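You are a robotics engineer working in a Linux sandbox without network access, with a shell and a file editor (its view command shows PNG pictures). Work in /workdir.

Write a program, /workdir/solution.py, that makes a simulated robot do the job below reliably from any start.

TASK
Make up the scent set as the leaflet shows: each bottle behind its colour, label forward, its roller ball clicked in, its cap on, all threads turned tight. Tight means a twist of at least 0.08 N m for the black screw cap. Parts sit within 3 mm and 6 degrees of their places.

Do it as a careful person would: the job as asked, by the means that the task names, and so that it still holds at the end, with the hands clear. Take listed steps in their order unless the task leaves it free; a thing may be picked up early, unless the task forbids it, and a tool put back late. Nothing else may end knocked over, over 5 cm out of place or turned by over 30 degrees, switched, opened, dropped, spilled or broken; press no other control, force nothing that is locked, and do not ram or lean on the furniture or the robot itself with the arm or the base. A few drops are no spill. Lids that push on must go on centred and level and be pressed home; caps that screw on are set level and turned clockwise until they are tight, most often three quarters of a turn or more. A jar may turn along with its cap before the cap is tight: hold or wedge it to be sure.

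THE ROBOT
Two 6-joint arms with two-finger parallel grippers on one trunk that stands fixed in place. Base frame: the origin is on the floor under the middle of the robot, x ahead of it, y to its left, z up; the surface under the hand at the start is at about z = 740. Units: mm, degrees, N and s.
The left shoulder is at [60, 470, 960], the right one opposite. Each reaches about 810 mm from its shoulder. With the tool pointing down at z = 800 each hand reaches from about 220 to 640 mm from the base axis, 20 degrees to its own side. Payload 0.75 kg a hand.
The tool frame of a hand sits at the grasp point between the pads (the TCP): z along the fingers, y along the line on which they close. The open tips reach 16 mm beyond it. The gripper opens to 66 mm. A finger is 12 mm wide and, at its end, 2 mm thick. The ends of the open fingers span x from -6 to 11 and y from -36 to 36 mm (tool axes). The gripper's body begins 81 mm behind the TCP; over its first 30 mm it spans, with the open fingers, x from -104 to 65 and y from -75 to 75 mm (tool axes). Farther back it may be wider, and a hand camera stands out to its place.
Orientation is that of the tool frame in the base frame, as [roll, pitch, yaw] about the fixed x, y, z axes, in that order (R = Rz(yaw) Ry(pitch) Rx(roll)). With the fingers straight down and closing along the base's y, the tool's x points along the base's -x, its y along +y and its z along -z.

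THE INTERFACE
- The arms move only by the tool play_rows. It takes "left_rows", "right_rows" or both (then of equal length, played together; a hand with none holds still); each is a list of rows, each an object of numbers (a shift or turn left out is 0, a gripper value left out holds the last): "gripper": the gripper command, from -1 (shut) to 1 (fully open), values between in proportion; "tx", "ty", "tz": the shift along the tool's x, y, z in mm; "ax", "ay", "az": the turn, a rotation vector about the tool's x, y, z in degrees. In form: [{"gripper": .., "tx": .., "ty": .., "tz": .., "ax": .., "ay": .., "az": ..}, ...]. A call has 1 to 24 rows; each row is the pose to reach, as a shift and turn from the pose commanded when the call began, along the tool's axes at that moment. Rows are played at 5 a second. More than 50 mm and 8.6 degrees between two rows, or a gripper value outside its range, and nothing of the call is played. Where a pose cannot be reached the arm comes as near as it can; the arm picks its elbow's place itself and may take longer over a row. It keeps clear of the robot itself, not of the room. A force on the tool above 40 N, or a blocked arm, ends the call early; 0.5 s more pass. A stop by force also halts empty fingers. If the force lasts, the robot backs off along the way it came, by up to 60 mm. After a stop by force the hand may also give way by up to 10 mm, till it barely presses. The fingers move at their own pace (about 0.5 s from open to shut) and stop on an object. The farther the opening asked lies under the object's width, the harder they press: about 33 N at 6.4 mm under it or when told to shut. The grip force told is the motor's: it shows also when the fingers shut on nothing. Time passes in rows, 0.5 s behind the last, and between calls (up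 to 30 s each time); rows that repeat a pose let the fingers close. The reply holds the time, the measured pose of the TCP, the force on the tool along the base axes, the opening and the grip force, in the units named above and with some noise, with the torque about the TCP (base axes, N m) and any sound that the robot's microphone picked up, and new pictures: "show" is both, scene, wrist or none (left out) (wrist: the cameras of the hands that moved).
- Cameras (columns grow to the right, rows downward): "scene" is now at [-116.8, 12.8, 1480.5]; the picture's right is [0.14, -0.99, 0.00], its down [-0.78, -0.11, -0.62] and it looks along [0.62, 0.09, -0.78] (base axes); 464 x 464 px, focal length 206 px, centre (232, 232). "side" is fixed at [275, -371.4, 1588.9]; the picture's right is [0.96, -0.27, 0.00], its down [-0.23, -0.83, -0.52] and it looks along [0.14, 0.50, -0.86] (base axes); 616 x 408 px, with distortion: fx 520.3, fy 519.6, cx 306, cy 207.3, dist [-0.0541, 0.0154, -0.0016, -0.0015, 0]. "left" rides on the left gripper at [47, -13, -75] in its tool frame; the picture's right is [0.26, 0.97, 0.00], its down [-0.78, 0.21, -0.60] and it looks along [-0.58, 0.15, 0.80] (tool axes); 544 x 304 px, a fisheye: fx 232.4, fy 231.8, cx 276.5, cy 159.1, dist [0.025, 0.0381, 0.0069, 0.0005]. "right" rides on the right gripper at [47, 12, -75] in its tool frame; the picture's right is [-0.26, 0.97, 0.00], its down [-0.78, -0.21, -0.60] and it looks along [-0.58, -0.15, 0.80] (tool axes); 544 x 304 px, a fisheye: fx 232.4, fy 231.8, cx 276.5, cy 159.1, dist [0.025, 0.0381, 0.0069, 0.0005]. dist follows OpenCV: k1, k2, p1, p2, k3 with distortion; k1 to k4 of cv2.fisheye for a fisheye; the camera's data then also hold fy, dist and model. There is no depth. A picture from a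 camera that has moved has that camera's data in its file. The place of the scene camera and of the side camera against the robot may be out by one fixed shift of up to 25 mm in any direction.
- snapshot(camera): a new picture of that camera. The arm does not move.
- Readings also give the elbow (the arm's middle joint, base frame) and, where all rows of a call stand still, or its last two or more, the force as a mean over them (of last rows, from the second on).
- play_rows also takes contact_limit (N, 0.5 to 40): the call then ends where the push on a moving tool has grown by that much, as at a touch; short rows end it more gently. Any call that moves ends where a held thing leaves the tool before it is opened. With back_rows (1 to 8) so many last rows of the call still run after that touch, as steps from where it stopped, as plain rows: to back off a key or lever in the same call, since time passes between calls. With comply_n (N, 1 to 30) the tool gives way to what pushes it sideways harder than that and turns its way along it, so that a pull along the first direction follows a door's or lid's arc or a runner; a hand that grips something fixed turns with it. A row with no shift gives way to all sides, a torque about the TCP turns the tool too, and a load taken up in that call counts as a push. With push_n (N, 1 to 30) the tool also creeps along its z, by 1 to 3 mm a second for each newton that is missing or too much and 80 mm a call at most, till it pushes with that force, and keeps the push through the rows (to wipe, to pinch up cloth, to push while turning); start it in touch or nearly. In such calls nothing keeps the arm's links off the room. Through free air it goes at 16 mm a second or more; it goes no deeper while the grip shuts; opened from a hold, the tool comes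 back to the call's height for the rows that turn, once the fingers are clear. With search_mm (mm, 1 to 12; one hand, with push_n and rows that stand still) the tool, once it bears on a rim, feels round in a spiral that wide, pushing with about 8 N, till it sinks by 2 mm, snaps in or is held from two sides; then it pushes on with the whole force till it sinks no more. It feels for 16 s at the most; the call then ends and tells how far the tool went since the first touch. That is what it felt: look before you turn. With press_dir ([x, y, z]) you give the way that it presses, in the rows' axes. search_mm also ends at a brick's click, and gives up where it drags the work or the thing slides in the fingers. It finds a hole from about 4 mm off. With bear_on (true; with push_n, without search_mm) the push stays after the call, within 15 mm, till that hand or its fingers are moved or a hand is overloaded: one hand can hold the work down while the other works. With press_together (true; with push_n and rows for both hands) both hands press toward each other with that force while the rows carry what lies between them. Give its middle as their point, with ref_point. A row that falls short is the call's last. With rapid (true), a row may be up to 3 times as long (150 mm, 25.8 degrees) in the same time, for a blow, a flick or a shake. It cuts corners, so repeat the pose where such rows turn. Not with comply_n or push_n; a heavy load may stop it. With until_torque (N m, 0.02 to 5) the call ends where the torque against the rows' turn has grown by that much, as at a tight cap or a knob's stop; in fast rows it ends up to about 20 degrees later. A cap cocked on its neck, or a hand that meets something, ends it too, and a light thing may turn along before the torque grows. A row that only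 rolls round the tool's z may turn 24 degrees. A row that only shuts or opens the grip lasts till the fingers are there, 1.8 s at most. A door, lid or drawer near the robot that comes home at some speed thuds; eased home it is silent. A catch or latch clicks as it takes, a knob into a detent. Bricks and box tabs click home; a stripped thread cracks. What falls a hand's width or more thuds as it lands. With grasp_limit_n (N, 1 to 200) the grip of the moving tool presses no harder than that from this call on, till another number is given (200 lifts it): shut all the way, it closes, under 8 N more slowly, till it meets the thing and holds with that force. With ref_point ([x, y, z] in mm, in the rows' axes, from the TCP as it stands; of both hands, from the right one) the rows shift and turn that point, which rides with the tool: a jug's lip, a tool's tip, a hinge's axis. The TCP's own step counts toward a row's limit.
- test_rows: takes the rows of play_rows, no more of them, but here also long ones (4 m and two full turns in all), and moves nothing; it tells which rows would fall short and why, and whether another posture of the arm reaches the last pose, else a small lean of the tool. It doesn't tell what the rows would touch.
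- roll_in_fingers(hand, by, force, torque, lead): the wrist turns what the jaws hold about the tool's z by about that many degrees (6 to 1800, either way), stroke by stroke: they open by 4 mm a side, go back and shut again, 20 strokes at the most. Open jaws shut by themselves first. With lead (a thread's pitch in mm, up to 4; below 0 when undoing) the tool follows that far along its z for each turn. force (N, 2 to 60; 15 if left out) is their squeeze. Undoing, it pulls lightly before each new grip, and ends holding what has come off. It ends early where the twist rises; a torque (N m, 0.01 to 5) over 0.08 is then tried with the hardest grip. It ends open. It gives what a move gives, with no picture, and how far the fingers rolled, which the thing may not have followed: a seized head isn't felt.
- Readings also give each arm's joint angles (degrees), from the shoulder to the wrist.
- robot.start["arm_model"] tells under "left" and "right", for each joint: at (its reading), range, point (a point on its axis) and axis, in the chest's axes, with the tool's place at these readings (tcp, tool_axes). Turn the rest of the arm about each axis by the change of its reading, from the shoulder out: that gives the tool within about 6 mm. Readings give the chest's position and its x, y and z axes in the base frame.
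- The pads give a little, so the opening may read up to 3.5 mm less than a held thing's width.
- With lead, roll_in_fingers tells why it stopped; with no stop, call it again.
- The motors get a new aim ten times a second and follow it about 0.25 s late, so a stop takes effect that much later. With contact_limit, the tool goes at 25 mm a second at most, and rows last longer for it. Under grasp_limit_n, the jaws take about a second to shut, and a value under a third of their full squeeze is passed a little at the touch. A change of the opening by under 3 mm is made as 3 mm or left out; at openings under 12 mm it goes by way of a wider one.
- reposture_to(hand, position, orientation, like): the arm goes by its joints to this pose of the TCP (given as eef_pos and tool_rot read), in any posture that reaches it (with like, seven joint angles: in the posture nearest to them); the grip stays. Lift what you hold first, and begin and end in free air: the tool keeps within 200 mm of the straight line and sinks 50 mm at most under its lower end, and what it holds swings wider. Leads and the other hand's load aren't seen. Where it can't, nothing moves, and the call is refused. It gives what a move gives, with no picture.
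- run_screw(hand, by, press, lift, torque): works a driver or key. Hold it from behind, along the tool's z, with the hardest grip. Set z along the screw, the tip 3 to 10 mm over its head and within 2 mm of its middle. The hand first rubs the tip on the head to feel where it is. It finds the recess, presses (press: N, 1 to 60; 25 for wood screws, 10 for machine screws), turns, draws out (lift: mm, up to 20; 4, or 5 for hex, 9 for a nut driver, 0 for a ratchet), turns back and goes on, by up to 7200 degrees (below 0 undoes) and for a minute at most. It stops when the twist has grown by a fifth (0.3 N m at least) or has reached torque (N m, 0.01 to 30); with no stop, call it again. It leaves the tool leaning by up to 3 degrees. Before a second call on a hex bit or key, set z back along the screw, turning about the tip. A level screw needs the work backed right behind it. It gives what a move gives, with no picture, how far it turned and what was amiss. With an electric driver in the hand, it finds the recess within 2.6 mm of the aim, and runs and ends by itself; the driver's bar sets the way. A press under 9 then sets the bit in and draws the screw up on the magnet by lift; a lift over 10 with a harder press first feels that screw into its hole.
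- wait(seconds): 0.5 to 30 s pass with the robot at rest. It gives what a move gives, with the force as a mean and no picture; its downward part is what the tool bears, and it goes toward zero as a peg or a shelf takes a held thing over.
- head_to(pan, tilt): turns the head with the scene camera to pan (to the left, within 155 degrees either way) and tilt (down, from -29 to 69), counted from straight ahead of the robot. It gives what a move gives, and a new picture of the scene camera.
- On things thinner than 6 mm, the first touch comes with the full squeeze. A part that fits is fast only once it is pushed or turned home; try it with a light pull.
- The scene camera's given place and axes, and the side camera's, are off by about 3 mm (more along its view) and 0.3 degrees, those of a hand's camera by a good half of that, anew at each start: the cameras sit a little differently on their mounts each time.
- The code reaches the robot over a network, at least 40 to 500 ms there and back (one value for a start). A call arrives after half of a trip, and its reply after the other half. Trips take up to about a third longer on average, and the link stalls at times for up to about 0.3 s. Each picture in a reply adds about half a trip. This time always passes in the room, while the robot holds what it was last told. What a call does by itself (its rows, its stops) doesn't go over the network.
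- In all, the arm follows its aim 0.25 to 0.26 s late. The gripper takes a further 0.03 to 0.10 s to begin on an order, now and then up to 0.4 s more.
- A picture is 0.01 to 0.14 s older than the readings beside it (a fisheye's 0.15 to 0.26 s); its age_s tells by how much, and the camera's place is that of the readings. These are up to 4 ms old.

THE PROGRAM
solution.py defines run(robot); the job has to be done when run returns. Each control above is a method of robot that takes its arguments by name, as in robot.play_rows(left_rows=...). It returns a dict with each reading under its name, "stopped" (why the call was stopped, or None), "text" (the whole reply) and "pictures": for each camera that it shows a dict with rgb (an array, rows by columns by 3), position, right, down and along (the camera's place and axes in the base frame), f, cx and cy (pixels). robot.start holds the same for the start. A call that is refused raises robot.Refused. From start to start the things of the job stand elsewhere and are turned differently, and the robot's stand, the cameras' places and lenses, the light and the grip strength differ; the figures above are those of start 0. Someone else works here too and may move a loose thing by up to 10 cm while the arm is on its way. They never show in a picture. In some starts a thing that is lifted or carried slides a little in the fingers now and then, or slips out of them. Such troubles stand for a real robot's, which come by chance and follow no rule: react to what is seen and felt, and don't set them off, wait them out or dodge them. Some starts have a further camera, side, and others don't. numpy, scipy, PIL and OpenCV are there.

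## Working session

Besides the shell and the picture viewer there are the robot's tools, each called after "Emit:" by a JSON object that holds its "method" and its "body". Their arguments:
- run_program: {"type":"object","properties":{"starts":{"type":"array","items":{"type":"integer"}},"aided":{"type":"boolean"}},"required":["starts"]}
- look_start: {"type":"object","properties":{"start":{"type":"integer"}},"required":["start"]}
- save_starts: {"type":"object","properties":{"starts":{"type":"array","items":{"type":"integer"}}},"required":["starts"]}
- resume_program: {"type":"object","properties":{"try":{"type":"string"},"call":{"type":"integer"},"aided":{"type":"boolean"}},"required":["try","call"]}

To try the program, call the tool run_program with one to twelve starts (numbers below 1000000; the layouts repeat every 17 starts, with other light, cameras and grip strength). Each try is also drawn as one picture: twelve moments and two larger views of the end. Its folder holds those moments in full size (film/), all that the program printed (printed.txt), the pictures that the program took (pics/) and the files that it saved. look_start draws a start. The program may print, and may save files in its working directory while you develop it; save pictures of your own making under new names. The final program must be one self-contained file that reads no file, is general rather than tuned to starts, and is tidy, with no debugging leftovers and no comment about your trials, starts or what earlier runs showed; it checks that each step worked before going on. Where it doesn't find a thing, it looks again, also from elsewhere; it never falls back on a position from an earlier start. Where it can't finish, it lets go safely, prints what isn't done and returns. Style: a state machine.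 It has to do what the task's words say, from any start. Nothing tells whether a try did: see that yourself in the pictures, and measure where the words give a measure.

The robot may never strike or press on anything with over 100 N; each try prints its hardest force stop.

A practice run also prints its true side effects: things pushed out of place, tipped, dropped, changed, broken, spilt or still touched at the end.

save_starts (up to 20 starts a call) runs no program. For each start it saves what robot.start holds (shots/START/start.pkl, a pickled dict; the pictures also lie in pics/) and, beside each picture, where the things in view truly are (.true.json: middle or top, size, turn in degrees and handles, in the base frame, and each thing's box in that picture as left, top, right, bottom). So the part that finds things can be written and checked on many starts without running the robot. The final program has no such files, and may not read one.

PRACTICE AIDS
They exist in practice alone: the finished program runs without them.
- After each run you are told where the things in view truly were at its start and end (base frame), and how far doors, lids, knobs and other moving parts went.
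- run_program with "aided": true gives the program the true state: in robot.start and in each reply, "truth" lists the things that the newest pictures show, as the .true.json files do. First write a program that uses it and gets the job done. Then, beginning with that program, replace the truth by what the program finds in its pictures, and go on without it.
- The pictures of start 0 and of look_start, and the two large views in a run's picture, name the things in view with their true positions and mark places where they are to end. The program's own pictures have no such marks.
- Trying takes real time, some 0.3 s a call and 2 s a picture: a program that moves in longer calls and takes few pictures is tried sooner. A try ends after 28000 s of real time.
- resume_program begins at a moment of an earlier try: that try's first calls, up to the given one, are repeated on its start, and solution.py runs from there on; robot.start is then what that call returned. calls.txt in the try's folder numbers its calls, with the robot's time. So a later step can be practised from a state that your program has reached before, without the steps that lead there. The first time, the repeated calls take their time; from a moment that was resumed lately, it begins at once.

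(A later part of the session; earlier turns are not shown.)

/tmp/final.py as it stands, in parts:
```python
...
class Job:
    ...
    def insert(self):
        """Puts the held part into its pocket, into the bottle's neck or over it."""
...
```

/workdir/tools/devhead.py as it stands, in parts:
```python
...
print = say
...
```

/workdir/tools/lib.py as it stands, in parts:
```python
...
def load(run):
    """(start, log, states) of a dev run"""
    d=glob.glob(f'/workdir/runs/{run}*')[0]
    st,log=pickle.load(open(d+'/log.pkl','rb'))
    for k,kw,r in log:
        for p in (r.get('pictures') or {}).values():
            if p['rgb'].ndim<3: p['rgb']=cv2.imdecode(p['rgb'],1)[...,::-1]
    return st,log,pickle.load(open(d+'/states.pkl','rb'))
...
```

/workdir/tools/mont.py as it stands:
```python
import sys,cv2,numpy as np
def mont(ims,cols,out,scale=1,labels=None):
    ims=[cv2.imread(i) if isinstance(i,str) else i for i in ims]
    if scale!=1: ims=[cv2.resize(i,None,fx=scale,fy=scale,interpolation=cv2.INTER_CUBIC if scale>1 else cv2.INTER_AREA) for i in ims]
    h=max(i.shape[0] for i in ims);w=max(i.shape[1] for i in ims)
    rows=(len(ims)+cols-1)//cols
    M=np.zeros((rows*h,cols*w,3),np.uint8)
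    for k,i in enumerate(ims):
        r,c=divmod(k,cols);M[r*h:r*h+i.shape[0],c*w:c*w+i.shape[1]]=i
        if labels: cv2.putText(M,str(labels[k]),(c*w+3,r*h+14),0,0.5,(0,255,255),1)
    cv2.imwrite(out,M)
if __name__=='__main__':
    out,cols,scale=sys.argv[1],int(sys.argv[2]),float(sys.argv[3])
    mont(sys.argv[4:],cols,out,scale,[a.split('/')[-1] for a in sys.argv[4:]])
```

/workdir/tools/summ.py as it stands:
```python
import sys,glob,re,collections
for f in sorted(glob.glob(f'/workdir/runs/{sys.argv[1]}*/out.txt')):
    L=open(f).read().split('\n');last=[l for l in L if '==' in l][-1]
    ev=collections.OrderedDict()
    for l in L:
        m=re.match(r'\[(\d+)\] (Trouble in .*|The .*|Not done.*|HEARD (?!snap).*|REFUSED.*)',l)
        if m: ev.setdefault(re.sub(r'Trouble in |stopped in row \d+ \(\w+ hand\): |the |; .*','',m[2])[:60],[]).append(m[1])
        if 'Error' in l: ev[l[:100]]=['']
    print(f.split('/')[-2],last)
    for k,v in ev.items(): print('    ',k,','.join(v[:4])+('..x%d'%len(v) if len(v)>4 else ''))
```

Emit:
{"method": "run_program", "body": {"starts": [263,264,265,266,267,268,269,270,271,272,273,274], "aided": true}}

```text
start 263: the program ran to its end; ended at 899 s after 540 calls; force stops 0; side effects: none; picture: runs/050_start263/film.png
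truly, at the start (base frame, mm): marble tester block middle [445.0, 128.0, 769.0], turned -163.0 degrees; pink scent bottle middle [419.0, 330.0, 790.0], turned -93.0 degrees; green scent bottle middle [514.0, 242.0, 790.0], turned 88.0 degrees; purple scent bottle middle [425.0, 255.0, 790.0], turned -77.0 degrees; orange scent bottle middle [489.0, 345.0, 790.0], turned -26.0 degrees; roller ball middle [432.0, -100.0, 768.0], turned -86.0 degrees; black screw cap middle [428.0, -166.0, 769.0], turned -86.0 degrees; roller ball middle [475.0, -97.0, 768.0], turned -86.0 degrees; black screw cap middle [478.0, -174.0, 769.0], turned -86.0 degrees; roller ball middle [519.0, -94.0, 768.0], turned -86.0 degrees; black screw cap middle [527.0, -158.0, 769.0], turned -86.0 degrees; roller ball middle [563.0, -90.0, 768.0], turned -86.0 degrees; black screw cap middle [578.0, -166.0, 769.0], turned -86.0 degrees; blue work board middle [484.0, 84.0, 752.0], turned -86.0 degrees; scent set leaflet middle [694.0, 73.0, 873.0], turned -85.0 degrees
truly, at the end (base frame, mm): marble tester block middle [265.0, -21.0, 757.0], turned -97.0 degrees; pink scent bottle middle [284.0, 59.0, 787.0], turned -100.0 degrees; green scent bottle middle [277.0, 5.0, 787.0], turned -99.0 degrees; purple scent bottle middle [270.0, -50.0, 787.0], turned -100.0 degrees; orange scent bottle middle [264.0, -104.0, 787.0], turned -100.0 degrees; roller ball middle [284.0, 59.0, 829.0], turned 4.0 degrees; black screw cap middle [284.0, 59.0, 829.0], turned 144.0 degrees; roller ball middle [277.0, 5.0, 829.0], turned 37.0 degrees; black screw cap middle [277.0, 5.0, 829.0], turned 160.0 degrees; roller ball middle [270.0, -50.0, 829.0], turned 156.0 degrees; black screw cap middle [270.0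, -50.0, 829.0], turned 144.0 degrees; roller ball middle [264.0, -104.0, 829.0], turned 140.0 degrees; black screw cap middle [264.0, -104.0, 829.0], turned 158.0 degrees; towel middle [629.0, 533.0, 766.0], its own corners [[642.0, 441.0, 743.0], [691.0, 532.0, 743.0], [673.0, 649.0, 743.0], [582.0, 451.0, 773.0]], 20% lying open

start 264: the program ran to its end; ended at 919 s after 556 calls; force stops 0; side effects: none; picture: runs/050_start264/film.png
truly, at the start (base frame, mm): marble tester block middle [422.0, 7.0, 769.0], turned -5.0 degrees; pink scent bottle middle [381.0, 345.0, 790.0], turned -91.0 degrees; green scent bottle middle [478.0, 280.0, 790.0], turned -79.0 degrees; purple scent bottle middle [389.0, 271.0, 790.0], turned -75.0 degrees; orange scent bottle middle [469.0, 370.0, 790.0], turned -116.0 degrees; roller ball middle [403.0, -84.0, 768.0], turned -84.0 degrees; black screw cap middle [383.0, -155.0, 765.0], turned -171.0 degrees; roller ball middle [447.0, -80.0, 768.0], turned -84.0 degrees; black screw cap middle [452.0, -157.0, 769.0], turned -84.0 degrees; roller ball middle [491.0, -76.0, 768.0], turned -84.0 degrees; black screw cap middle [501.0, -140.0, 769.0], turned -84.0 degrees; roller ball middle [535.0, -71.0, 768.0], turned -84.0 degrees; black screw cap middle [552.0, -147.0, 769.0], turned -84.0 degrees; blue work board middle [451.0, 101.0, 752.0], turned -84.0 degrees; scent set leaflet middle [690.0, 107.0, 873.0], turned -81.0 degrees
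truly, at the end (base frame, mm): marble tester block middle [264.0, -23.0, 757.0], turned 87.0 degrees; pink scent bottle middle [251.0, -105.0, 787.0], turned 84.0 degrees; green scent bottle middle [254.0, -50.0, 787.0], turned 84.0 degrees; purple scent bottle middle [257.0, 5.0, 787.0], turned 85.0 degrees; orange scent bottle middle [260.0, 60.0, 787.0], turned 84.0 degrees; roller ball middle [251.0, -105.0, 829.0], turned -172.0 degrees; black screw cap middle [251.0, -105.0, 829.0], turned 136.0 degrees; roller ball middle [254.0, -50.0, 829.0], turned 159.0 degrees; black screw cap middle [254.0, -50.0, 829.0], turned 161.0 degrees; roller ball middle [257.0, 5.0, 829.0], turned -125.0 degrees; black screw cap middle [257.0, 5.0, 829.0], turned 163.0 degrees; roller ball middle [260.0, 60.0, 829.0], turned -5.0 degrees; black screw cap middle [260.0, 60.0, 829.0], turned 148.0 degrees; towel middle [586.0, 553.0, 766.0], its own corners [[601.0, 461.0, 743.0], [648.0, 554.0, 743.0], [627.0, 670.0, 743.0], [541.0, 471.0, 773.0]], 20% lying open; blue work board middle [451.0, 102.0, 752.0], turned -84.0 degrees

start 265: the program ran to its end; ended at 1297 s after 731 calls; force stops 0; side effects: none; picture: runs/050_start265/film.png
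truly, at the start (base frame, mm): marble tester block middle [469.0, 46.0, 769.0], turned -163.0 degrees; pink scent bottle middle [471.0, 305.0, 790.0], turned -100.0 degrees; green scent bottle middle [538.0, 225.0, 790.0], turned -162.0 degrees; purple scent bottle middle [467.0, 230.0, 790.0], turned -84.0 degrees; orange scent bottle middle [544.0, 319.0, 790.0], turned -75.0 degrees; roller ball middle [425.0, -123.0, 768.0], turned -93.0 degrees; black screw cap middle [412.0, -187.0, 769.0], turned -93.0 degrees; roller ball middle [469.0, -126.0, 768.0], turned -93.0 degrees; black screw cap middle [462.0, -202.0, 769.0], turned -93.0 degrees; roller ball middle [513.0, -128.0, 768.0], turned -93.0 degrees; black screw cap middle [520.0, -205.0, 765.0], turned -153.0 degrees; roller ball middle [557.0, -131.0, 768.0], turned -93.0 degrees; black screw cap middle [561.0, -208.0, 769.0], turned -93.0 degrees; blue work board middle [502.0, 53.0, 752.0], turned -93.0 degrees; scent set leaflet middle [722.0, 33.0, 873.0], turned -94.0 degrees
truly, at the end (base frame, mm): marble tester block middle [274.0, -17.0, 757.0], turned -94.0 degrees; pink scent bottle middle [289.0, 65.0, 787.0], turned -96.0 degrees; green scent bottle middle [285.0, 10.0, 787.0], turned -97.0 degrees; purple scent bottle middle [281.0, -45.0, 787.0], turned -96.0 degrees; orange scent bottle middle [278.0, -100.0, 787.0], turned -97.0 degrees; roller ball middle [289.0, 65.0, 829.0], turned 172.0 degrees; black screw cap middle [285.0, 10.0, 829.0], turned 175.0 degrees; roller ball middle [285.0, 10.0, 829.0], turned 54.0 degrees; black screw cap middle [281.0, -45.0, 829.0], turned 147.0 degrees; roller ball middle [281.0, -45.0, 829.0], turned 174.0 degrees; black screw cap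 middle [289.0, 65.0, 829.0], turned 79.0 degrees; roller ball middle [278.0, -100.0, 829.0], turned 128.0 degrees; black screw cap middle [278.0, -100.0, 829.0], turned 86.0 degrees; yellow t-shirt middle [695.0, -425.0, 778.0], its own corners (two of the hem, then the upper outer ends) [[778.0, -421.0, 745.0], [706.0, -429.0, 745.0], [657.0, -320.0, 745.0], [749.0, -502.0, 745.0]], the middle of its top edge [612.0, -395.0, 747.0], 20% lying open; white washing tub middle [700.0, -415.0, 775.0], turned 87.0 degrees; towel middle [706.0, 478.0, 766.0], its own corners [[707.0, 385.0, 743.0], [768.0, 469.0, 743.0], [765.0, 587.0, 743.0], [649.0, 403.0, 773.0]], 20% lying open

start 266: the program ran to its end; ended at 1027 s after 506 calls; force stops 0; side effects: none; picture: runs/050_start266/film.png
truly, at the start (base frame, mm): marble tester block middle [459.0, -47.0, 769.0], turned 15.0 degrees; pink scent bottle middle [466.0, 251.0, 790.0], turned -102.0 degrees; green scent bottle middle [548.0, 168.0, 790.0], turned -90.0 degrees; purple scent bottle middle [459.0, 176.0, 790.0], turned -86.0 degrees; orange scent bottle middle [545.0, 261.0, 790.0], turned 103.0 degrees; roller ball middle [404.0, -175.0, 768.0], turned -95.0 degrees; black screw cap middle [389.0, -239.0, 769.0], turned -95.0 degrees; roller ball middle [448.0, -179.0, 768.0], turned -95.0 degrees; black screw cap middle [438.0, -256.0, 769.0], turned -95.0 degrees; roller ball middle [492.0, -184.0, 768.0], turned -95.0 degrees; black screw cap middle [489.0, -249.0, 769.0], turned -95.0 degrees; roller ball middle [536.0, -188.0, 768.0], turned -95.0 degrees; black screw cap middle [537.0, -265.0, 769.0], turned -95.0 degrees; blue work board middle [487.0, -2.0, 752.0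], turned -95.0 degrees; scent set leaflet middle [718.0, -52.0, 873.0], turned -91.0 degrees
truly, at the end (base frame, mm): marble tester block middle [267.0, -21.0, 757.0], turned 75.0 degrees; pink scent bottle middle [237.0, -98.0, 787.0], turned 72.0 degrees; green scent bottle middle [251.0, -45.0, 787.0], turned 72.0 degrees; purple scent bottle middle [265.0, 8.0, 787.0], turned 72.0 degrees; orange scent bottle middle [280.0, 61.0, 787.0], turned 72.0 degrees; roller ball middle [237.0, -98.0, 829.0], turned -48.0 degrees; black screw cap middle [237.0, -98.0, 829.0], turned 122.0 degrees; roller ball middle [251.0, -45.0, 829.0], turned -17.0 degrees; black screw cap middle [251.0, -45.0, 829.0], turned 151.0 degrees; roller ball middle [265.0, 8.0, 829.0], turned -77.0 degrees; black screw cap middle [265.0, 8.0, 829.0], turned 164.0 degrees; roller ball middle [280.0, 61.0, 829.0], turned -2.0 degrees; black screw cap middle [280.0, 61.0, 829.0], turned -127.0 degrees; yellow t-shirt middle [663.0, -486.0, 778.0], its own corners (two of the hem, then the upper outer ends) [[746.0, -486.0, 745.0], [674.0, -491.0, 745.0], [629.0, -380.0, 745.0], [714.0, -565.0, 745.0]], the middle of its top edge [581.0, -454.0, 747.0], 20% lying open; white washing tub middle [668.0, -477.0, 775.0], turned 85.0 degrees; towel middle [707.0, 415.0, 766.0], its own corners [[704.0, 322.0, 743.0], [768.0, 404.0, 743.0], [770.0, 522.0, 743.0], [647.0, 343.0, 773.0]], 20% lying open

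start 267: the program ran to its end; ended at 1002 s after 513 calls; force stops 0; side effects: none; picture: runs/050_start267/film.png
truly, at the start (base frame, mm): marble tester block middle [433.0, 111.0, 769.0], turned 26.0 degrees; pink scent bottle middle [443.0, 380.0, 790.0], turned -98.0 degrees; green scent bottle middle [516.0, 311.0, 790.0], turned 108.0 degrees; purple scent bottle middle [443.0, 305.0, 790.0], turned -82.0 degrees; orange scent bottle middle [533.0, 379.0, 790.0], turned -95.0 degrees; roller ball middle [418.0, -50.0, 768.0], turned -91.0 degrees; black screw cap middle [409.0, -114.0, 769.0], turned -91.0 degrees; roller ball middle [462.0, -50.0, 768.0], turned -91.0 degrees; black screw cap middle [458.0, -127.0, 769.0], turned -91.0 degrees; roller ball middle [506.0, -50.0, 768.0], turned -91.0 degrees; black screw cap middle [509.0, -115.0, 769.0], turned -91.0 degrees; roller ball middle [550.0, -51.0, 768.0], turned -91.0 degrees; black screw cap middle [558.0, -128.0, 769.0], turned -91.0 degrees; blue work board middle [486.0, 130.0, 752.0], turned -91.0 degrees; scent set leaflet middle [722.0, 106.0, 873.0], turned -84.0 degrees
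truly, at the end (base frame, mm): marble tester block middle [258.0, -17.0, 757.0], turned 85.0 degrees; pink scent bottle middle [242.0, -98.0, 788.0], turned 83.0 degrees; green scent bottle middle [247.0, -43.0, 787.0], turned 82.0 degrees; purple scent bottle middle [251.0, 11.0, 787.0], turned 83.0 degrees; orange scent bottle middle [256.0, 66.0, 787.0], turned 82.0 degrees; roller ball middle [242.0, -98.0, 829.0], turned 142.0 degrees; black screw cap middle [242.0, -98.0, 829.0], turned 146.0 degrees; roller ball middle [247.0, -43.0, 829.0], turned 143.0 degrees; black screw cap middle [247.0, -43.0, 829.0], turned 142.0 degrees; roller ball middle [251.0, 11.0, 829.0], turned -127.0 degrees; black screw cap middle [251.0, 11.0, 829.0], turned 149.0 degrees; roller ball middle [256.0, 66.0, 829.0], turned -43.0 degrees; black screw cap middle [256.0, 66.0, 829.0], turned 130.0 degrees; towel middle [670.0, 564.0, 766.0], its own corners [[675.0, 471.0, 743.0], [732.0, 558.0, 743.0], [723.0, 676.0, 743.0], [616.0, 487.0, 773.0]], 20% lying open; blue work board middle [484.0, 129.0, 752.0], turned -91.0 degrees; yellow t-shirt middle [703.0, -338.0, 778.0], its own corners (two of the hem, then the upper outer ends) [[785.0, -330.0, 745.0], [714.0, -341.0, 745.0], [660.0, -235.0, 745.0], [760.0, -412.0, 745.0]], the middle of its top edge [618.0, -312.0, 747.0], 20% lying open

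start 268: the program ran to its end; ended at 927 s after 555 calls; force stops 0; side effects: none; picture: runs/050_start268/film.png
truly, at the start (base frame, mm): marble tester block middle [455.0, -31.0, 769.0], turned 1.0 degrees; pink scent bottle middle [402.0, 323.0, 790.0], turned -93.0 degrees; green scent bottle middle [497.0, 255.0, 790.0], turned -81.0 degrees; purple scent bottle middle [407.0, 248.0, 790.0], turned -77.0 degrees; orange scent bottle middle [491.0, 330.0, 790.0], turned -90.0 degrees; roller ball middle [411.0, -107.0, 768.0], turned -86.0 degrees; black screw cap middle [407.0, -173.0, 769.0], turned -86.0 degrees; roller ball middle [455.0, -104.0, 768.0], turned -86.0 degrees; black screw cap middle [463.0, -189.0, 765.0], turned 172.0 degrees; roller ball middle [499.0, -101.0, 768.0], turned -86.0 degrees; black screw cap middle [507.0, -166.0, 769.0], turned -86.0 degrees; roller ball middle [543.0, -98.0, 768.0], turned -86.0 degrees; black screw cap middle [557.0, -174.0, 769.0], turned -86.0 degrees; blue work board middle [464.0, 77.0, 752.0], turned -86.0 degrees; scent set leaflet middle [689.0, 101.0, 873.0], turned -82.0 degrees
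truly, at the end (base frame, mm): marble tester block middle [261.0, -26.0, 757.0], turned 81.0 degrees; pink scent bottle middle [239.0, -106.0, 787.0], turned 79.0 degrees; green scent bottle middle [248.0, -51.0, 787.0], turned 79.0 degrees; purple scent bottle middle [256.0, 3.0, 787.0], turned 78.0 degrees; orange scent bottle middle [265.0, 57.0, 787.0], turned 78.0 degrees; roller ball middle [239.0, -106.0, 829.0], turned -11.0 degrees; black screw cap middle [248.0, -51.0, 829.0], turned 131.0 degrees; roller ball middle [248.0, -51.0, 829.0], turned 169.0 degrees; black screw cap middle [239.0, -106.0, 829.0], turned 119.0 degrees; roller ball middle [256.0, 3.0, 829.0], turned -102.0 degrees; black screw cap middle [256.0, 3.0, 829.0], turned 142.0 degrees; roller ball middle [265.0, 57.0, 829.0], turned -12.0 degrees; black screw cap middle [265.0, 57.0, 829.0], turned 175.0 degrees; towel middle [612.0, 525.0, 766.0], its own corners [[625.0, 433.0, 743.0], [674.0, 524.0, 743.0], [657.0, 641.0, 743.0], [565.0, 444.0, 773.0]], 20% lying open

start 269: the program ran to its end; ended at 943 s after 541 calls; force stops 0; side effects: none; picture: runs/050_start269/film.png
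truly, at the start (base frame, mm): marble tester block middle [396.0, 85.0, 769.0], turned -130.0 degrees; pink scent bottle middle [418.0, 311.0, 790.0], turned -94.0 degrees; green scent bottle middle [519.0, 241.0, 790.0], turned -85.0 degrees; purple scent bottle middle [417.0, 236.0, 790.0], turned 41.0 degrees; orange scent bottle middle [504.0, 322.0, 790.0], turned -158.0 degrees; roller ball middle [394.0, -84.0, 761.0], turned 141.0 degrees; black screw cap middle [396.0, -178.0, 769.0], turned -90.0 degrees; roller ball middle [450.0, -114.0, 768.0], turned -90.0 degrees; black screw cap middle [446.0, -191.0, 769.0], turned -90.0 degrees; roller ball middle [494.0, -114.0, 768.0], turned -90.0 degrees; black screw cap middle [496.0, -179.0, 769.0], turned -90.0 degrees; roller ball middle [538.0, -114.0, 768.0], turned -90.0 degrees; black screw cap middle [546.0, -191.0, 769.0], turned -90.0 degrees; blue work board middle [473.0, 66.0, 752.0], turned -90.0 degrees; scent set leaflet middle [698.0, 41.0, 873.0], turned -95.0 degrees
truly, at the end (base frame, mm): marble tester block middle [274.0, -20.0, 757.0], turned -94.0 degrees; pink scent bottle middle [289.0, 62.0, 787.0], turned -97.0 degrees; green scent bottle middle [285.0, 7.0, 787.0], turned -96.0 degrees; purple scent bottle middle [281.0, -48.0, 787.0], turned -96.0 degrees; orange scent bottle middle [277.0, -103.0, 788.0], turned -94.0 degrees; roller ball middle [198.0, -243.0, 748.0], turned -73.0 degrees; black screw cap middle [289.0, 62.0, 829.0], turned 162.0 degrees; roller ball middle [289.0, 62.0, 829.0], turned 9.0 degrees; black screw cap middle [285.0, 7.0, 829.0], turned 159.0 degrees; roller ball middle [285.0, 7.0, 829.0], turned 39.0 degrees; black screw cap middle [281.0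, -48.0, 829.0], turned 179.0 degrees; roller ball middle [281.0, -48.0, 829.0], turned 159.0 degrees; black screw cap middle [546.0, -192.0, 769.0], turned -90.0 degrees; towel middle [655.0, 501.0, 766.0], its own corners [[660.0, 409.0, 743.0], [717.0, 496.0, 743.0], [708.0, 613.0, 743.0], [601.0, 424.0, 773.0]], 20% lying open; yellow t-shirt middle [691.0, -400.0, 778.0], its own corners (two of the hem, then the upper outer ends) [[774.0, -392.0, 745.0], [702.0, -404.0, 745.0], [648.0, -297.0, 745.0], [749.0, -474.0, 745.0]], the middle of its top edge [607.0, -375.0, 747.0], 20% lying open; white washing tub middle [695.0, -390.0, 775.0], turned 90.0 degrees

start 270: the program ran to its end; ended at 1238 s after 574 calls; force stops 0; side effects: none; picture: runs/050_start270/film.png
truly, at the start (base frame, mm): marble tester block middle [365.0, 122.0, 768.0], turned -59.0 degrees; pink scent bottle middle [394.0, 374.0, 790.0], turned -91.0 degrees; green scent bottle middle [492.0, 310.0, 790.0], turned -79.0 degrees; purple scent bottle middle [402.0, 299.0, 790.0], turned -75.0 degrees; orange scent bottle middle [483.0, 384.0, 790.0], turned -88.0 degrees; roller ball middle [421.0, -56.0, 768.0], turned -84.0 degrees; black screw cap middle [419.0, -121.0, 769.0], turned -84.0 degrees; roller ball middle [465.0, -51.0, 768.0], turned -84.0 degrees; black screw cap middle [470.0, -128.0, 769.0], turned -84.0 degrees; roller ball middle [509.0, -46.0, 768.0], turned -84.0 degrees; black screw cap middle [519.0, -110.0, 769.0], turned -84.0 degrees; roller ball middle [552.0, -41.0, 768.0], turned -84.0 degrees; black screw cap middle [586.0, -134.0, 765.0], turned -105.0 degrees; blue work board middle [467.0, 131.0, 752.0], turned -84.0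 degrees; scent set leaflet middle [686.0, 182.0, 873.0], turned -85.0 degrees
truly, at the end (base frame, mm): marble tester block middle [264.0, -24.0, 757.0], turned -87.0 degrees; pink scent bottle middle [269.0, 59.0, 787.0], turned -90.0 degrees; green scent bottle middle [272.0, 4.0, 787.0], turned -89.0 degrees; purple scent bottle middle [275.0, -51.0, 787.0], turned -89.0 degrees; orange scent bottle middle [278.0, -106.0, 787.0], turned -89.0 degrees; roller ball middle [269.0, 59.0, 829.0], turned -89.0 degrees; black screw cap middle [272.0, 4.0, 829.0], turned -149.0 degrees; roller ball middle [272.0, 4.0, 829.0], turned 17.0 degrees; black screw cap middle [275.0, -51.0, 829.0], turned 169.0 degrees; roller ball middle [275.0, -51.0, 829.0], turned 61.0 degrees; black screw cap middle [278.0, -106.0, 829.0], turned 159.0 degrees; roller ball middle [278.0, -106.0, 829.0], turned 131.0 degrees; black screw cap middle [269.0, 59.0, 829.0], turned 113.0 degrees; towel middle [596.0, 584.0, 766.0], its own corners [[612.0, 493.0, 743.0], [658.0, 586.0, 743.0], [636.0, 702.0, 743.0], [552.0, 501.0, 773.0]], 20% lying open; blue work board middle [465.0, 130.0, 752.0], turned -84.0 degrees

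start 271: the program ran to its end; ended at 1053 s after 542 calls; force stops 0; side effects: none; picture: runs/050_start271/film.png
truly, at the start (base frame, mm): marble tester block middle [432.0, 160.0, 769.0], turned -121.0 degrees; pink scent bottle middle [468.0, 393.0, 790.0], turned -98.0 degrees; green scent bottle middle [561.0, 304.0, 790.0], turned 115.0 degrees; purple scent bottle middle [467.0, 318.0, 790.0], turned -82.0 degrees; orange scent bottle middle [558.0, 391.0, 790.0], turned -95.0 degrees; roller ball middle [438.0, -37.0, 768.0], turned -91.0 degrees; black screw cap middle [427.0, -101.0, 769.0], turned -91.0 degrees; roller ball middle [482.0, -38.0, 768.0], turned -91.0 degrees; black screw cap middle [477.0, -115.0, 769.0], turned -91.0 degrees; roller ball middle [526.0, -39.0, 768.0], turned -91.0 degrees; black screw cap middle [527.0, -104.0, 769.0], turned -91.0 degrees; roller ball middle [570.0, -40.0, 768.0], turned -91.0 degrees; black screw cap middle [577.0, -117.0, 769.0], turned -91.0 degrees; blue work board middle [508.0, 142.0, 752.0], turned -91.0 degrees; scent set leaflet middle [722.0, 214.0, 873.0], turned -90.0 degrees
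truly, at the end (base frame, mm): marble tester block middle [270.0, -20.0, 757.0], turned -89.0 degrees; pink scent bottle middle [278.0, 62.0, 787.0], turned -92.0 degrees; green scent bottle middle [279.0, 7.0, 787.0], turned -91.0 degrees; purple scent bottle middle [279.0, -48.0, 787.0], turned -90.0 degrees; orange scent bottle middle [280.0, -103.0, 787.0], turned -92.0 degrees; roller ball middle [278.0, 62.0, 829.0], turned -1.0 degrees; black screw cap middle [278.0, 62.0, 829.0], turned 150.0 degrees; roller ball middle [279.0, 7.0, 829.0], turned 16.0 degrees; black screw cap middle [279.0, 7.0, 829.0], turned 123.0 degrees; roller ball middle [279.0, -48.0, 829.0], turned 51.0 degrees; black screw cap middle [279.0, -48.0, 829.0], turned 124.0 degrees; roller ball middle [280.0, -103.0, 829.0], turned 146.0 degrees; black screw cap middle [280.0, -103.0, 829.0], turned 168.0 degrees; blue work board middle [508.0, 142.0, 752.0], turned -91.0 degrees

start 272: the program ran to its end; ended at 1100 s after 564 calls; force stops 0; side effects: none; picture: runs/050_start272/film.png
truly, at the start (base frame, mm): marble tester block middle [440.0, 108.0, 769.0], turned 13.0 degrees; pink scent bottle middle [420.0, 325.0, 790.0], turned -96.0 degrees; green scent bottle middle [500.0, 266.0, 790.0], turned 153.0 degrees; purple scent bottle middle [405.0, 269.0, 790.0], turned 75.0 degrees; orange scent bottle middle [510.0, 327.0, 790.0], turned -93.0 degrees; roller ball middle [408.0, -105.0, 768.0], turned -89.0 degrees; black screw cap middle [401.0, -171.0, 769.0], turned -89.0 degrees; roller ball middle [452.0, -104.0, 768.0], turned -89.0 degrees; black screw cap middle [451.0, -181.0, 769.0], turned -89.0 degrees; roller ball middle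 [496.0, -103.0, 768.0], turned -89.0 degrees; black screw cap middle [501.0, -168.0, 769.0], turned -89.0 degrees; roller ball middle [540.0, -102.0, 768.0], turned -89.0 degrees; black screw cap middle [551.0, -179.0, 769.0], turned -89.0 degrees; blue work board middle [470.0, 76.0, 752.0], turned -89.0 degrees; scent set leaflet middle [707.0, 86.0, 873.0], turned -83.0 degrees
truly, at the end (base frame, mm): marble tester block middle [270.0, -23.0, 757.0], turned 88.0 degrees; pink scent bottle middle [258.0, -105.0, 787.0], turned 85.0 degrees; green scent bottle middle [260.0, -50.0, 787.0], turned 85.0 degrees; purple scent bottle middle [262.0, 5.0, 787.0], turned 85.0 degrees; orange scent bottle middle [265.0, 60.0, 787.0], turned 85.0 degrees; roller ball middle [258.0, -105.0, 829.0], turned -20.0 degrees; black screw cap middle [258.0, -105.0, 829.0], turned 180.0 degrees; roller ball middle [260.0, -50.0, 829.0], turned 176.0 degrees; black screw cap middle [260.0, -50.0, 829.0], turned 164.0 degrees; roller ball middle [262.0, 5.0, 829.0], turned -110.0 degrees; black screw cap middle [262.0, 5.0, 829.0], turned -166.0 degrees; roller ball middle [265.0, 60.0, 829.0], turned -19.0 degrees; black screw cap middle [265.0, 60.0, 829.0], turned 178.0 degrees; towel middle [640.0, 516.0, 766.0], its own corners [[648.0, 423.0, 743.0], [702.0, 512.0, 743.0], [690.0, 630.0, 743.0], [589.0, 437.0, 773.0]], 20% lying open; yellow t-shirt middle [702.0, -384.0, 778.0], its own corners (two of the hem, then the upper outer ends) [[784.0, -374.0, 745.0], [713.0, -387.0, 745.0], [656.0, -283.0, 745.0], [761.0, -457.0, 745.0]], the middle of its top edge [617.0, -362.0, 747.0], 20% lying open

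start 273: the program ran to its end; ended at 890 s after 494 calls; force stops 0; side effects: none; picture: runs/050_start273/film.png
truly, at the start (base frame, mm): marble tester block middle [476.0, 85.0, 769.0], turned 153.0 degrees; pink scent bottle middle [474.0, 265.0, 790.0], turned -101.0 degrees; green scent bottle middle [558.0, 184.0, 790.0], turned -89.0 degrees; purple scent bottle middle [468.0, 190.0, 790.0], turned -85.0 degrees; orange scent bottle middle [564.0, 259.0, 790.0], turned -98.0 degrees; roller ball middle [421.0, -162.0, 768.0], turned -94.0 degrees; black screw cap middle [407.0, -226.0, 769.0], turned -94.0 degrees; roller ball middle [465.0, -165.0, 768.0], turned -94.0 degrees; black screw cap middle [456.0, -242.0, 769.0], turned -94.0 degrees; roller ball middle [509.0, -169.0, 768.0], turned -94.0 degrees; black screw cap middle [507.0, -234.0, 769.0], turned -94.0 degrees; roller ball middle [553.0, -172.0, 768.0], turned -94.0 degrees; black screw cap middle [556.0, -249.0, 769.0], turned -94.0 degrees; blue work board middle [500.0, 13.0, 752.0], turned -94.0 degrees; scent set leaflet middle [714.0, -73.0, 873.0], turned -95.0 degrees
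truly, at the end (base frame, mm): marble tester block middle [255.0, -22.0, 757.0], turned 94.0 degrees; pink scent bottle middle [252.0, -105.0, 787.0], turned 91.0 degrees; green scent bottle middle [248.0, -50.0, 787.0], turned 91.0 degrees; purple scent bottle middle [245.0, 5.0, 787.0], turned 91.0 degrees; orange scent bottle middle [241.0, 60.0, 787.0], turned 91.0 degrees; roller ball middle [252.0, -105.0, 829.0], turned -29.0 degrees; black screw cap middle [252.0, -105.0, 829.0], turned 171.0 degrees; roller ball middle [248.0, -50.0, 829.0], turned -179.0 degrees; black screw cap middle [248.0, -50.0, 829.0], turned 155.0 degrees; roller ball middle [245.0, 5.0, 829.0], turned -88.0 degrees; black screw cap middle [245.0, 5.0, 829.0], turned 170.0 degrees; roller ball middle [241.0, 60.0, 829.0], turned 17.0 degrees; black screw cap middle [241.0, 60.0, 829.0], turned 169.0 degrees; yellow t-shirt middle [686.0, -468.0, 778.0], its own corners (two of the hem, then the upper outer ends) [[769.0, -465.0, 745.0], [697.0, -472.0, 745.0], [650.0, -362.0, 745.0], [739.0, -546.0, 745.0]], the middle of its top edge [604.0, -437.0, 747.0], 20% lying open; white washing tub middle [691.0, -458.0, 775.0], turned 86.0 degrees; towel middle [712.0, 434.0, 766.0], its own corners [[710.0, 341.0, 743.0], [773.0, 424.0, 743.0], [772.0, 542.0, 743.0], [653.0, 361.0, 773.0]], 20% lying open

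start 274: the program ran to its end; ended at 903 s after 506 calls; force stops 0; side effects: none; picture: runs/050_start274/film.png
truly, at the start (base frame, mm): marble tester block middle [500.0, 104.0, 769.0], turned -15.0 degrees; pink scent bottle middle [490.0, 292.0, 790.0], turned -96.0 degrees; green scent bottle middle [582.0, 219.0, 790.0], turned -84.0 degrees; purple scent bottle middle [493.0, 230.0, 790.0], turned -119.0 degrees; orange scent bottle middle [580.0, 294.0, 790.0], turned -93.0 degrees; roller ball middle [478.0, -138.0, 768.0], turned -89.0 degrees; black screw cap middle [470.0, -204.0, 769.0], turned -89.0 degrees; roller ball middle [522.0, -138.0, 768.0], turned -89.0 degrees; black screw cap middle [520.0, -215.0, 769.0], turned -89.0 degrees; roller ball middle [566.0, -137.0, 768.0], turned -89.0 degrees; black screw cap middle [570.0, -202.0, 769.0], turned -89.0 degrees; roller ball middle [610.0, -136.0, 768.0], turned -89.0 degrees; black screw cap middle [620.0, -213.0, 769.0], turned -89.0 degrees; blue work board middle [540.0, 43.0, 752.0], turned -89.0 degrees
truly, at the end (base frame, mm): marble tester block middle [275.0, -24.0, 757.0], turned -87.0 degrees; pink scent bottle middle [280.0, 59.0, 787.0], turned -90.0 degrees; green scent bottle middle [282.0, 4.0, 787.0], turned -88.0 degrees; purple scent bottle middle [285.0, -51.0, 787.0], turned -89.0 degrees; orange scent bottle middle [288.0, -106.0, 787.0], turned -89.0 degrees; roller ball middle [280.0, 59.0, 829.0], turned 16.0 degrees; black screw cap middle [280.0, 59.0, 829.0], turned 137.0 degrees; roller ball middle [282.0, 4.0, 829.0], turned 33.0 degrees; black screw cap middle [282.0, 4.0, 829.0], turned 171.0 degrees; roller ball middle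 [285.0, -51.0, 829.0], turned 165.0 degrees; black screw cap middle [285.0, -51.0, 829.0], turned 135.0 degrees; roller ball middle [288.0, -106.0, 829.0], turned 169.0 degrees; black screw cap middle [288.0, -106.0, 829.0], turned 170.0 degrees; towel middle [711.0, 482.0, 766.0], its own corners [[719.0, 390.0, 743.0], [773.0, 478.0, 743.0], [762.0, 596.0, 743.0], [660.0, 404.0, 773.0]], 20% lying open
```

```bash
cd /workdir; python3 tools/summ.py 050 2>&1 | cut -c1-330; grep -n -v "^\[[0-9]*\]   \(twist\|press\|drag\|block\|held\)" runs/050_start269/out.txt | grep -i -n "roller\|Trouble\|find\|Not done\|HEARD\|set_down" | cut -c1-170 | head -70
```

```text
050_start263 [539] == finish orange t=894 real 2027 cpu 35
050_start264 [555] == finish orange t=914 real 2076 cpu 30
     The cap is not where it was. 433
050_start265 [730] == finish orange t=1291 real 2741 cpu 48
     fetch: pink bottle has slipped in fingers 136,160
     set_down: left arm fell short: held thing left tool 143
     The pink bottle is not where it was. 146
     The roller ball is not where it was. 401
     The cap is not where it was. 667
050_start266 [505] == finish orange t=1022 real 2264 cpu 27
050_start267 [512] == finish orange t=996 real 2206 cpu 29
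050_start268 [554] == finish orange t=923 real 2098 cpu 31
     click_roller: right arm fell short: held thing left tool 300
050_start269 [540] == finish purple t=938 real 1974 cpu 56
     The roller ball is not where it was. 56,263
     fetch: roller ball cannot be taken in a grip that will do 276,357,358,359..x9
     Not done for orange bottle: clicking its roller ball in, scr 541
050_start270 [573] == finish orange t=1232 real 2591 cpu 39
050_start271 [541] == finish orange t=1048 real 2261 cpu 31
050_start272 [563] == finish orange t=1095 real 2368 cpu 43
     insert: left arm fell short: held thing left tool 115,134
     The green bottle is not where it was. 118,137
050_start273 [493] == finish orange t=885 real 1959 cpu 30
050_start274 [505] == finish orange t=898 real 2023 cpu 30
20:20:[26] found roller ball [ 535.76 -114.89  767.65] 0 [0.]
21:21:[26] found roller ball [ 491.17 -113.95  768.13] 0 [0.]
22:22:[26] found roller ball [ 447.24 -113.39  767.95] 0 [0.]
28:28:[35] == find None t=71 real 137 cpu 15
29:29:[43] found roller ball [393.14 -85.18 758.8 ] 90 [0.]
33:33:[47]   see roller ball 0.95 [-1.81 -0.54  0.23 -0.05  0.04 -0.96]
34:34:[50] took roller ball right 14.6 [14.7   0.   11.52] [14.92  0.   11.54]
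35:36:[56] The roller ball is not where it was.
36:37:[56] == find None t=128 real 238 cpu 21
37:38:[62] found roller ball [390.6  -88.9  758.63] 90 [0.]
41:42:[66]   see roller ball 0.81 [-2.07 -0.01 -0.1   0.01 -0.    1.75]
42:43:[72] took roller ball right 14.3 [13.83 -0.03 10.85] [14.31  0.    8.67]
43:45:[74] == set_down None t=168 real 307 cpu 26
47:51:[87]   see roller ball 0.97 [-0.02 -3.26 -0.61 -0.03  0.   -2.28]
48:52:[91] took roller ball right 14.3 [11.06  0.01 21.43] [11.4   0.   22.37]
49:54:[93] == set_down None t=193 real 358 cpu 27
104:139:[263]   see roller ball 0.0 None
105:140:[263] The roller ball is not where it was.
106:141:[263] == find pink t=432 real 868 cpu 34
107:142:[276] found roller ball [ 192.4  -242.98  746.72] 90 [0.]
111:146:[276] Trouble in fetch: the roller ball cannot be taken in a grip that will do
116:151:[279]   see roller ball 0.87 [-1.39 -0.64 -0.21  0.    0.    0.  ]
117:152:[285] took roller ball right 14.3 [-3.   -0.01 27.87] [-1.91  0.   26.69]
121:159:[296] == click_roller pink t=504 real 999 cpu 40
122:162:[299] HEARD snap
123:165:[303]   stack roller ball 0.84 [-0.27  0.74  3.71]
127:169:[307]   see roller ball 0.84 [-2.02 -0.95 -0.31  0.    0.    0.  ]
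128:170:[310] took roller ball right 14.6 [-2.1   0.01 27.39] [-1.91  0.   26.69]
132:177:[325] == click_roller green t=552 real 1093 cpu 41
133:180:[328] HEARD snap
134:183:[332]   stack roller ball 0.88 [-0.94 -0.16  3.69]
138:187:[336]   see roller ball 0.77 [-2.34 -0.84 -0.3   0.    0.   -0.  ]
139:188:[341] took roller ball right 14.3 [-2.67 -0.06 25.24] [-1.91 -0.   26.69]
143:195:[349] == click_roller purple t=593 real 1172 cpu 43
144:199:[353] HEARD snap
145:202:[357]   stack roller ball 1.0 [-1.18 -0.06 -2.38]
149:206:[357] Trouble in fetch: the roller ball cannot be taken in a grip that will do
154:211:[358] Trouble in fetch: the roller ball cannot be taken in a grip that will do
159:216:[359] Trouble in fetch: the roller ball cannot be taken in a grip that will do
164:221:[360] Trouble in fetch: the roller ball cannot be taken in a grip that will do
169:226:[360] Trouble in fetch: the roller ball cannot be taken in a grip that will do
174:231:[360] Trouble in fetch: the roller ball cannot be taken in a grip that will do
179:236:[360] Trouble in fetch: the roller ball cannot be taken in a grip that will do
184:241:[360] Trouble in fetch: the roller ball cannot be taken in a grip that will do
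192:251:[368]   stack roller ball 0.94 [-0.38  0.14 -0.  ]
208:277:[429]   stack roller ball 1.0 [-0.78 -0.19 -0.  ]
224:303:[485]   stack roller ball 0.81 [-1.4  -0.27 -0.  ]
236:325:[541] Not done for the orange bottle: clicking its roller ball in, screwing its cap tight.
```

```bash
cd /workdir && sed -n 28,66p runs/050_start269/out.txt | cut -c1-150; cat > /tmp/d.py <<'E'
import sys; sys.path.insert(0,'/workdir/tools')
from lib import *
st,log=pickle.load(open('/workdir/runs/'+sys.argv[1]+'/log.pkl','rb'))
for c in range(int(sys.argv[2]),int(sys.argv[3])):
    k,kw,d=log[c-1]
    s='right' if 'right_rows' in kw or kw.get('camera')=='right' else 'left'
    tr=[(t['centre'],t['tilt']) for t in d.get('truth',[]) if sys.argv[4] in t['name'] and eval(sys.argv[5],dict(zip('xyz',t['centre'])))]
    if len(sys.argv)<7 or tr: print(c,d.get('time'),k[:4],len(kw.get(s+'_rows',[])),d.get(s+'_eef_pos'),d.get(s+'_width'),d.get(s+'_wrist_force'),tr)
E
python3 /tmp/d.py 050_start269 47 102 roller "x<420" | cut -c1-170;  python3 /tmp/d.py 050_start269 102 280 roller "x<420" 1 | cut -c1-170
```

```text
[35] == find None t=71 real 137 cpu 15
[43] found roller ball [393.14 -85.18 758.8 ] 90 [0.]
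[43] == choose None t=98 real 184 cpu 19
[43] == examine None t=98 real 184 cpu 19
[43] == fetch None t=98 real 184 cpu 19
[47]   see roller ball 0.95 [-1.81 -0.54  0.23 -0.05  0.04 -0.96]
[50] took roller ball right 14.6 [14.7   0.   11.52] [14.92  0.   11.54]
[52]   held 0.05 0.05 [-0.63  0.03 -0.09  0.01  0.05 -0.  ]
[56] The roller ball is not where it was.
[56] == find None t=128 real 238 cpu 21
[62] found roller ball [390.6  -88.9  758.63] 90 [0.]
[62] == choose None t=140 real 261 cpu 24
[62] == examine None t=140 real 261 cpu 24
[62] == fetch None t=140 real 261 cpu 24
[66]   see roller ball 0.81 [-2.07 -0.01 -0.1   0.01 -0.    1.75]
[72] took roller ball right 14.3 [13.83 -0.03 10.85] [14.31  0.    8.67]
[74]   held 0.61 0.61 [ 1.22 -0.49 -0.09 -0.01 -0.06 -0.66]
[74] == set_down None t=168 real 307 cpu 26
[76]   held 0.64 0.64 [ 0.02 -0.28 -0.18 -0.02 -0.03 -0.43]
[78]   held 0.61 0.61 [ 0.05  0.13  0.08  0.02 -0.3   0.26]
[83] == choose None t=179 real 331 cpu 26
[83] == examine None t=179 real 331 cpu 26
[83] == fetch None t=179 real 331 cpu 26
[87]   see roller ball 0.97 [-0.02 -3.26 -0.61 -0.03  0.   -2.28]
[91] took roller ball right 14.3 [11.06  0.01 21.43] [11.4   0.   22.37]
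[93]   held 0.96 0.96 [ 0.86 -0.02  0.18 -0.05 -0.02  0.09]
[93] == set_down None t=193 real 358 cpu 27
[98]   held 0.96 0.96 [ 0.07  0.2   0.29 -0.12 -0.19  0.35]
[100]   held 1.0 1.0 [-0.11 -0.19  0.05  0.04 -0.03 -0.18]
[104] == choose None t=210 real 399 cpu 27
[104] == slide_block None t=210 real 399 cpu 27
[108]   block 0.99 [-0.69  0.14 -0.15  0.   -0.    0.05]
[114]   drag 1 16 [ 384.91   69.75 -124.1 ] 785.28 17.24 4.32 0.95 [-0.73  1.04  0.74]
[116]   drag 3 16 [ 363.89   53.   -117.13] 785.31 27.74 3.7 0.97 [-1.16  3.2   0.65]
[118]   drag 6 16 [ 346.63   38.82 -108.07] 784.47 23.43 3.9 0.96 [0.07 6.9  0.54]
[120]   drag 8 16 [ 339.     29.94 -104.02] 781.18 11.42 5.53 0.95 [-0.15  7.27  1.14]
[122]   drag 9 16 [ 332.02   24.06 -102.55] 780.69 10.47 7.35 0.95 [-0.44  8.52  1.27]
[124]   drag 10 16 [ 295.86    5.94 -101.15] 780.92 40.37 5.42 0.95 [0.34 6.83 0.99]
[126]   drag 13 16 [273.82 -13.22 -96.16] 775.14 28.42 4.64 0.92 [-0.57  1.67  3.61]
47 None snap 0 None None None [([394.0, -84.0, 761.0], 90)]
48 118.6 play 3 [391.0, -74.7, 796.7] 28.0 [0.7, 1.6, 3.9] []
49 120.0 play 4 [390.5, -77.6, 774.0] 28.0 [1.0, 0.9, 4.5] []
50 120.9 play 2 [390.0, -77.4, 773.6] 14.6 [-0.4, -0.4, 0.8] []
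51 122.5 play 5 [387.3, -78.1, 797.0] 14.3 [2.6, 5.0, -7.5] []
52 None snap 0 None None None [([389.0, -88.0, 785.0], 92)]
53 124.0 play 4 [389.9, -77.5, 772.8] 14.3 [1.6, 2.6, 3.3] []
54 125.0 play 2 [390.1, -77.7, 773.6] 14.3 [-6.3, -6.8, -0.6] []
55 126.5 play 2 [390.1, -77.5, 773.6] 28.3 [3.0, 2.4, -1.3] []
56 128.1 play 5 [391.7, -75.1, 817.9] 28.3 [1.7, 1.8, -7.5] []
57 131.9 play 16 [327.9, -76.8, 910.1] 66.1 [9.0, 13.2, -2.4] []
58 None snap 0 None None None [([391.0, -87.0, 761.0], 90)]
59 137.0 play 22 [373.8, -138.6, 909.1] 66.1 [10.4, 11.1, -2.5] []
60 None snap 0 None None None [([391.0, -87.0, 761.0], 90)]
61 139.9 play 11 [445.3, -107.7, 905.2] 66.1 [-14.5, -10.6, -0.6] []
62 None snap 0 None None None [([391.0, -87.0, 761.0], 90)]
63 150.7 play 24 [424.5, -88.0, 868.3] 28.0 [-2.6, -3.8, 2.1] []
64 156.1 play 24 [404.2, -73.0, 831.2] 28.0 [-13.4, -18.5, 1.1] []
65 159.3 play 13 [394.3, -62.9, 815.2] 28.0 [0.1, -1.2, 1.5] []
66 None snap 0 None None None [([391.0, -87.0, 761.0], 90)]
67 160.6 play 3 [388.1, -76.8, 787.8] 28.0 [14.9, 21.4, -6.6] []
68 162.0 play 4 [388.0, -77.1, 787.0] 28.0 [1.6, 2.8, -6.0] []
69 163.0 play 2 [389.1, -73.8, 789.0] 28.0 [11.6, 16.2, -6.1] []
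70 164.2 play 3 [388.6, -75.4, 777.2] 28.0 [0.8, 1.9, 4.0] []
71 165.5 play 4 [388.0, -78.1, 771.2] 28.0 [-4.7, -6.5, 3.8] []
72 166.5 play 2 [388.9, -77.5, 773.6] 14.3 [-9.4, -11.2, 1.5] []
73 168.1 play 5 [388.4, -78.9, 797.9] 14.3 [1.9, 2.4, -7.5] []
74 None snap 0 None None None [([391.0, -85.0, 787.0], 90)]
75 170.6 play 9 [289.0, -219.7, 789.8] 14.3 [5.8, 9.5, -6.2] []
76 None snap 0 None None None [([292.0, -227.0, 779.0], 91)]
77 172.3 play 5 [291.9, -224.2, 764.5] 14.3 [-6.1, -6.0, 4.3] []
78 None snap 0 None None None [([295.0, -231.0, 754.0], 90)]
79 173.4 play 2 [291.6, -217.2, 767.7] 14.3 [2.1, 3.7, -8.3] []
80 175.0 play 5 [290.6, -219.1, 760.5] 14.3 [-0.9, 0.2, 4.7] []
81 176.0 play 2 [291.1, -219.4, 760.7] 14.3 [-1.9, -2.6, -2.1] []
82 177.0 play 2 [291.3, -219.6, 760.8] 28.3 [-2.1, -2.1, -1.4] []
83 178.6 play 5 [292.6, -208.2, 803.5] 28.3 [0.8, 0.4, -8.6] []
84 180.0 play 2 [291.7, -208.9, 826.4] 28.3 [-0.2, 1.1, -9.7] []
85 185.0 play 22 [289.9, -265.6, 827.2] 28.3 [8.9, 2.8, -6.9] []
86 186.2 play 3 [285.9, -271.5, 785.7] 28.3 [2.5, 1.1, 4.7] []
87 None snap 0 None None None [([295.0, -227.0, 748.0], 90)]
88 187.5 play 3 [283.9, -261.1, 767.3] 28.3 [-4.7, -1.5, 5.9] []
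89 188.9 play 4 [286.6, -259.8, 766.8] 28.3 [-4.8, -1.8, 5.5] []
90 190.3 play 4 [285.4, -244.7, 752.8] 28.3 [-3.9, -3.4, 6.0] []
91 191.3 play 2 [285.8, -244.5, 752.5] 14.3 [-1.1, -1.0, 0.5] []
92 192.8 play 5 [288.5, -243.9, 780.4] 14.3 [7.0, 2.1, -10.3] []
93 None snap 0 None None None [([297.0, -226.0, 776.0], 90)]
94 194.3 play 3 [290.7, -243.7, 815.4] 14.3 [6.3, 2.6, -10.0] []
95 199.7 play 24 [265.4, -217.3, 818.8] 14.3 [-8.0, -3.3, 3.6] []
96 202.2 play 10 [259.9, -233.7, 815.8] 14.3 [-7.8, -4.2, 1.9] []
97 203.2 play 2 [256.3, -232.3, 785.4] 14.3 [-4.9, -4.3, 5.3] []
98 None snap 0 None None None [([251.0, -226.0, 780.0], 1)]
99 204.9 play 5 [261.9, -230.2, 765.5] 14.3 [-6.8, -3.3, 6.4] []
100 None snap 0 None None None [([257.0, -224.0, 760.0], 2)]
101 206.6 play 5 [257.4, -232.3, 757.7] 14.3 [-4.4, -2.8, 4.9] []
108 None snap 0 None None None [([252.0, -226.0, 752.0], 0)]
114 None snap 0 None None None [([252.0, -226.0, 752.0], 0)]
116 None snap 0 None None None [([252.0, -226.0, 752.0], 0)]
118 None snap 0 None None None [([252.0, -226.0, 752.0], 0)]
120 None snap 0 None None None [([252.0, -226.0, 752.0], 0)]
122 None snap 0 None None None [([252.0, -226.0, 752.0], 0)]
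124 None snap 0 None None None [([252.0, -226.0, 752.0], 0)]
126 None snap 0 None None None [([252.0, -226.0, 752.0], 0)]
128 None snap 0 None None None [([252.0, -226.0, 752.0], 0)]
133 None snap 0 None None None [([252.0, -226.0, 752.0], 0)]
135 None snap 0 None None None [([252.0, -226.0, 752.0], 0)]
137 None snap 0 None None None [([252.0, -226.0, 752.0], 0)]
140 None snap 0 None None None [([252.0, -226.0, 752.0], 0)]
142 None snap 0 None None None [([252.0, -226.0, 752.0], 0)]
144 None snap 0 None None None [([252.0, -226.0, 752.0], 0)]
147 None snap 0 None None None [([252.0, -226.0, 752.0], 0)]
150 None snap 0 None None None [([252.0, -226.0, 752.0], 0)]
159 None snap 0 None None None [([252.0, -226.0, 752.0], 0)]
161 None snap 0 None None None [([252.0, -226.0, 752.0], 0)]
171 None snap 0 None None None [([252.0, -226.0, 752.0], 0)]
173 None snap 0 None None None [([252.0, -226.0, 752.0], 0)]
183 None snap 0 None None None [([252.0, -226.0, 752.0], 0)]
185 None snap 0 None None None [([252.0, -226.0, 752.0], 0)]
191 None snap 0 None None None [([252.0, -226.0, 752.0], 0)]
199 None snap 0 None None None [([252.0, -226.0, 752.0], 0)]
201 None snap 0 None None None [([252.0, -226.0, 752.0], 0)]
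210 None snap 0 None None None [([252.0, -226.0, 752.0], 0)]
212 None snap 0 None None None [([252.0, -226.0, 752.0], 0)]
217 None snap 0 None None None [([252.0, -226.0, 752.0], 0)]
229 None snap 0 None None None [([252.0, -226.0, 752.0], 0)]
232 None snap 0 None None None [([252.0, -226.0, 752.0], 0)]
244 None snap 0 None None None [([252.0, -226.0, 752.0], 0)]
246 None snap 0 None None None [([252.0, -226.0, 752.0], 0)]
250 None snap 0 None None None [([252.0, -226.0, 752.0], 0)]
260 None snap 0 None None None [([252.0, -226.0, 752.0], 0)]
263 None snap 0 None None None [([198.0, -243.0, 748.0], 90)]
265 None snap 0 None None None [([198.0, -243.0, 748.0], 90)]
267 None snap 0 None None None [([198.0, -243.0, 748.0], 90)]
269 None snap 0 None None None [([198.0, -243.0, 748.0], 90)]
272 None snap 0 None None None [([198.0, -243.0, 748.0], 90)]
274 None snap 0 None None None [([198.0, -243.0, 748.0], 90)]
276 None snap 0 None None None [([198.0, -243.0, 748.0], 90)]
279 None snap 0 None None None [([198.0, -243.0, 748.0], 90)]
```

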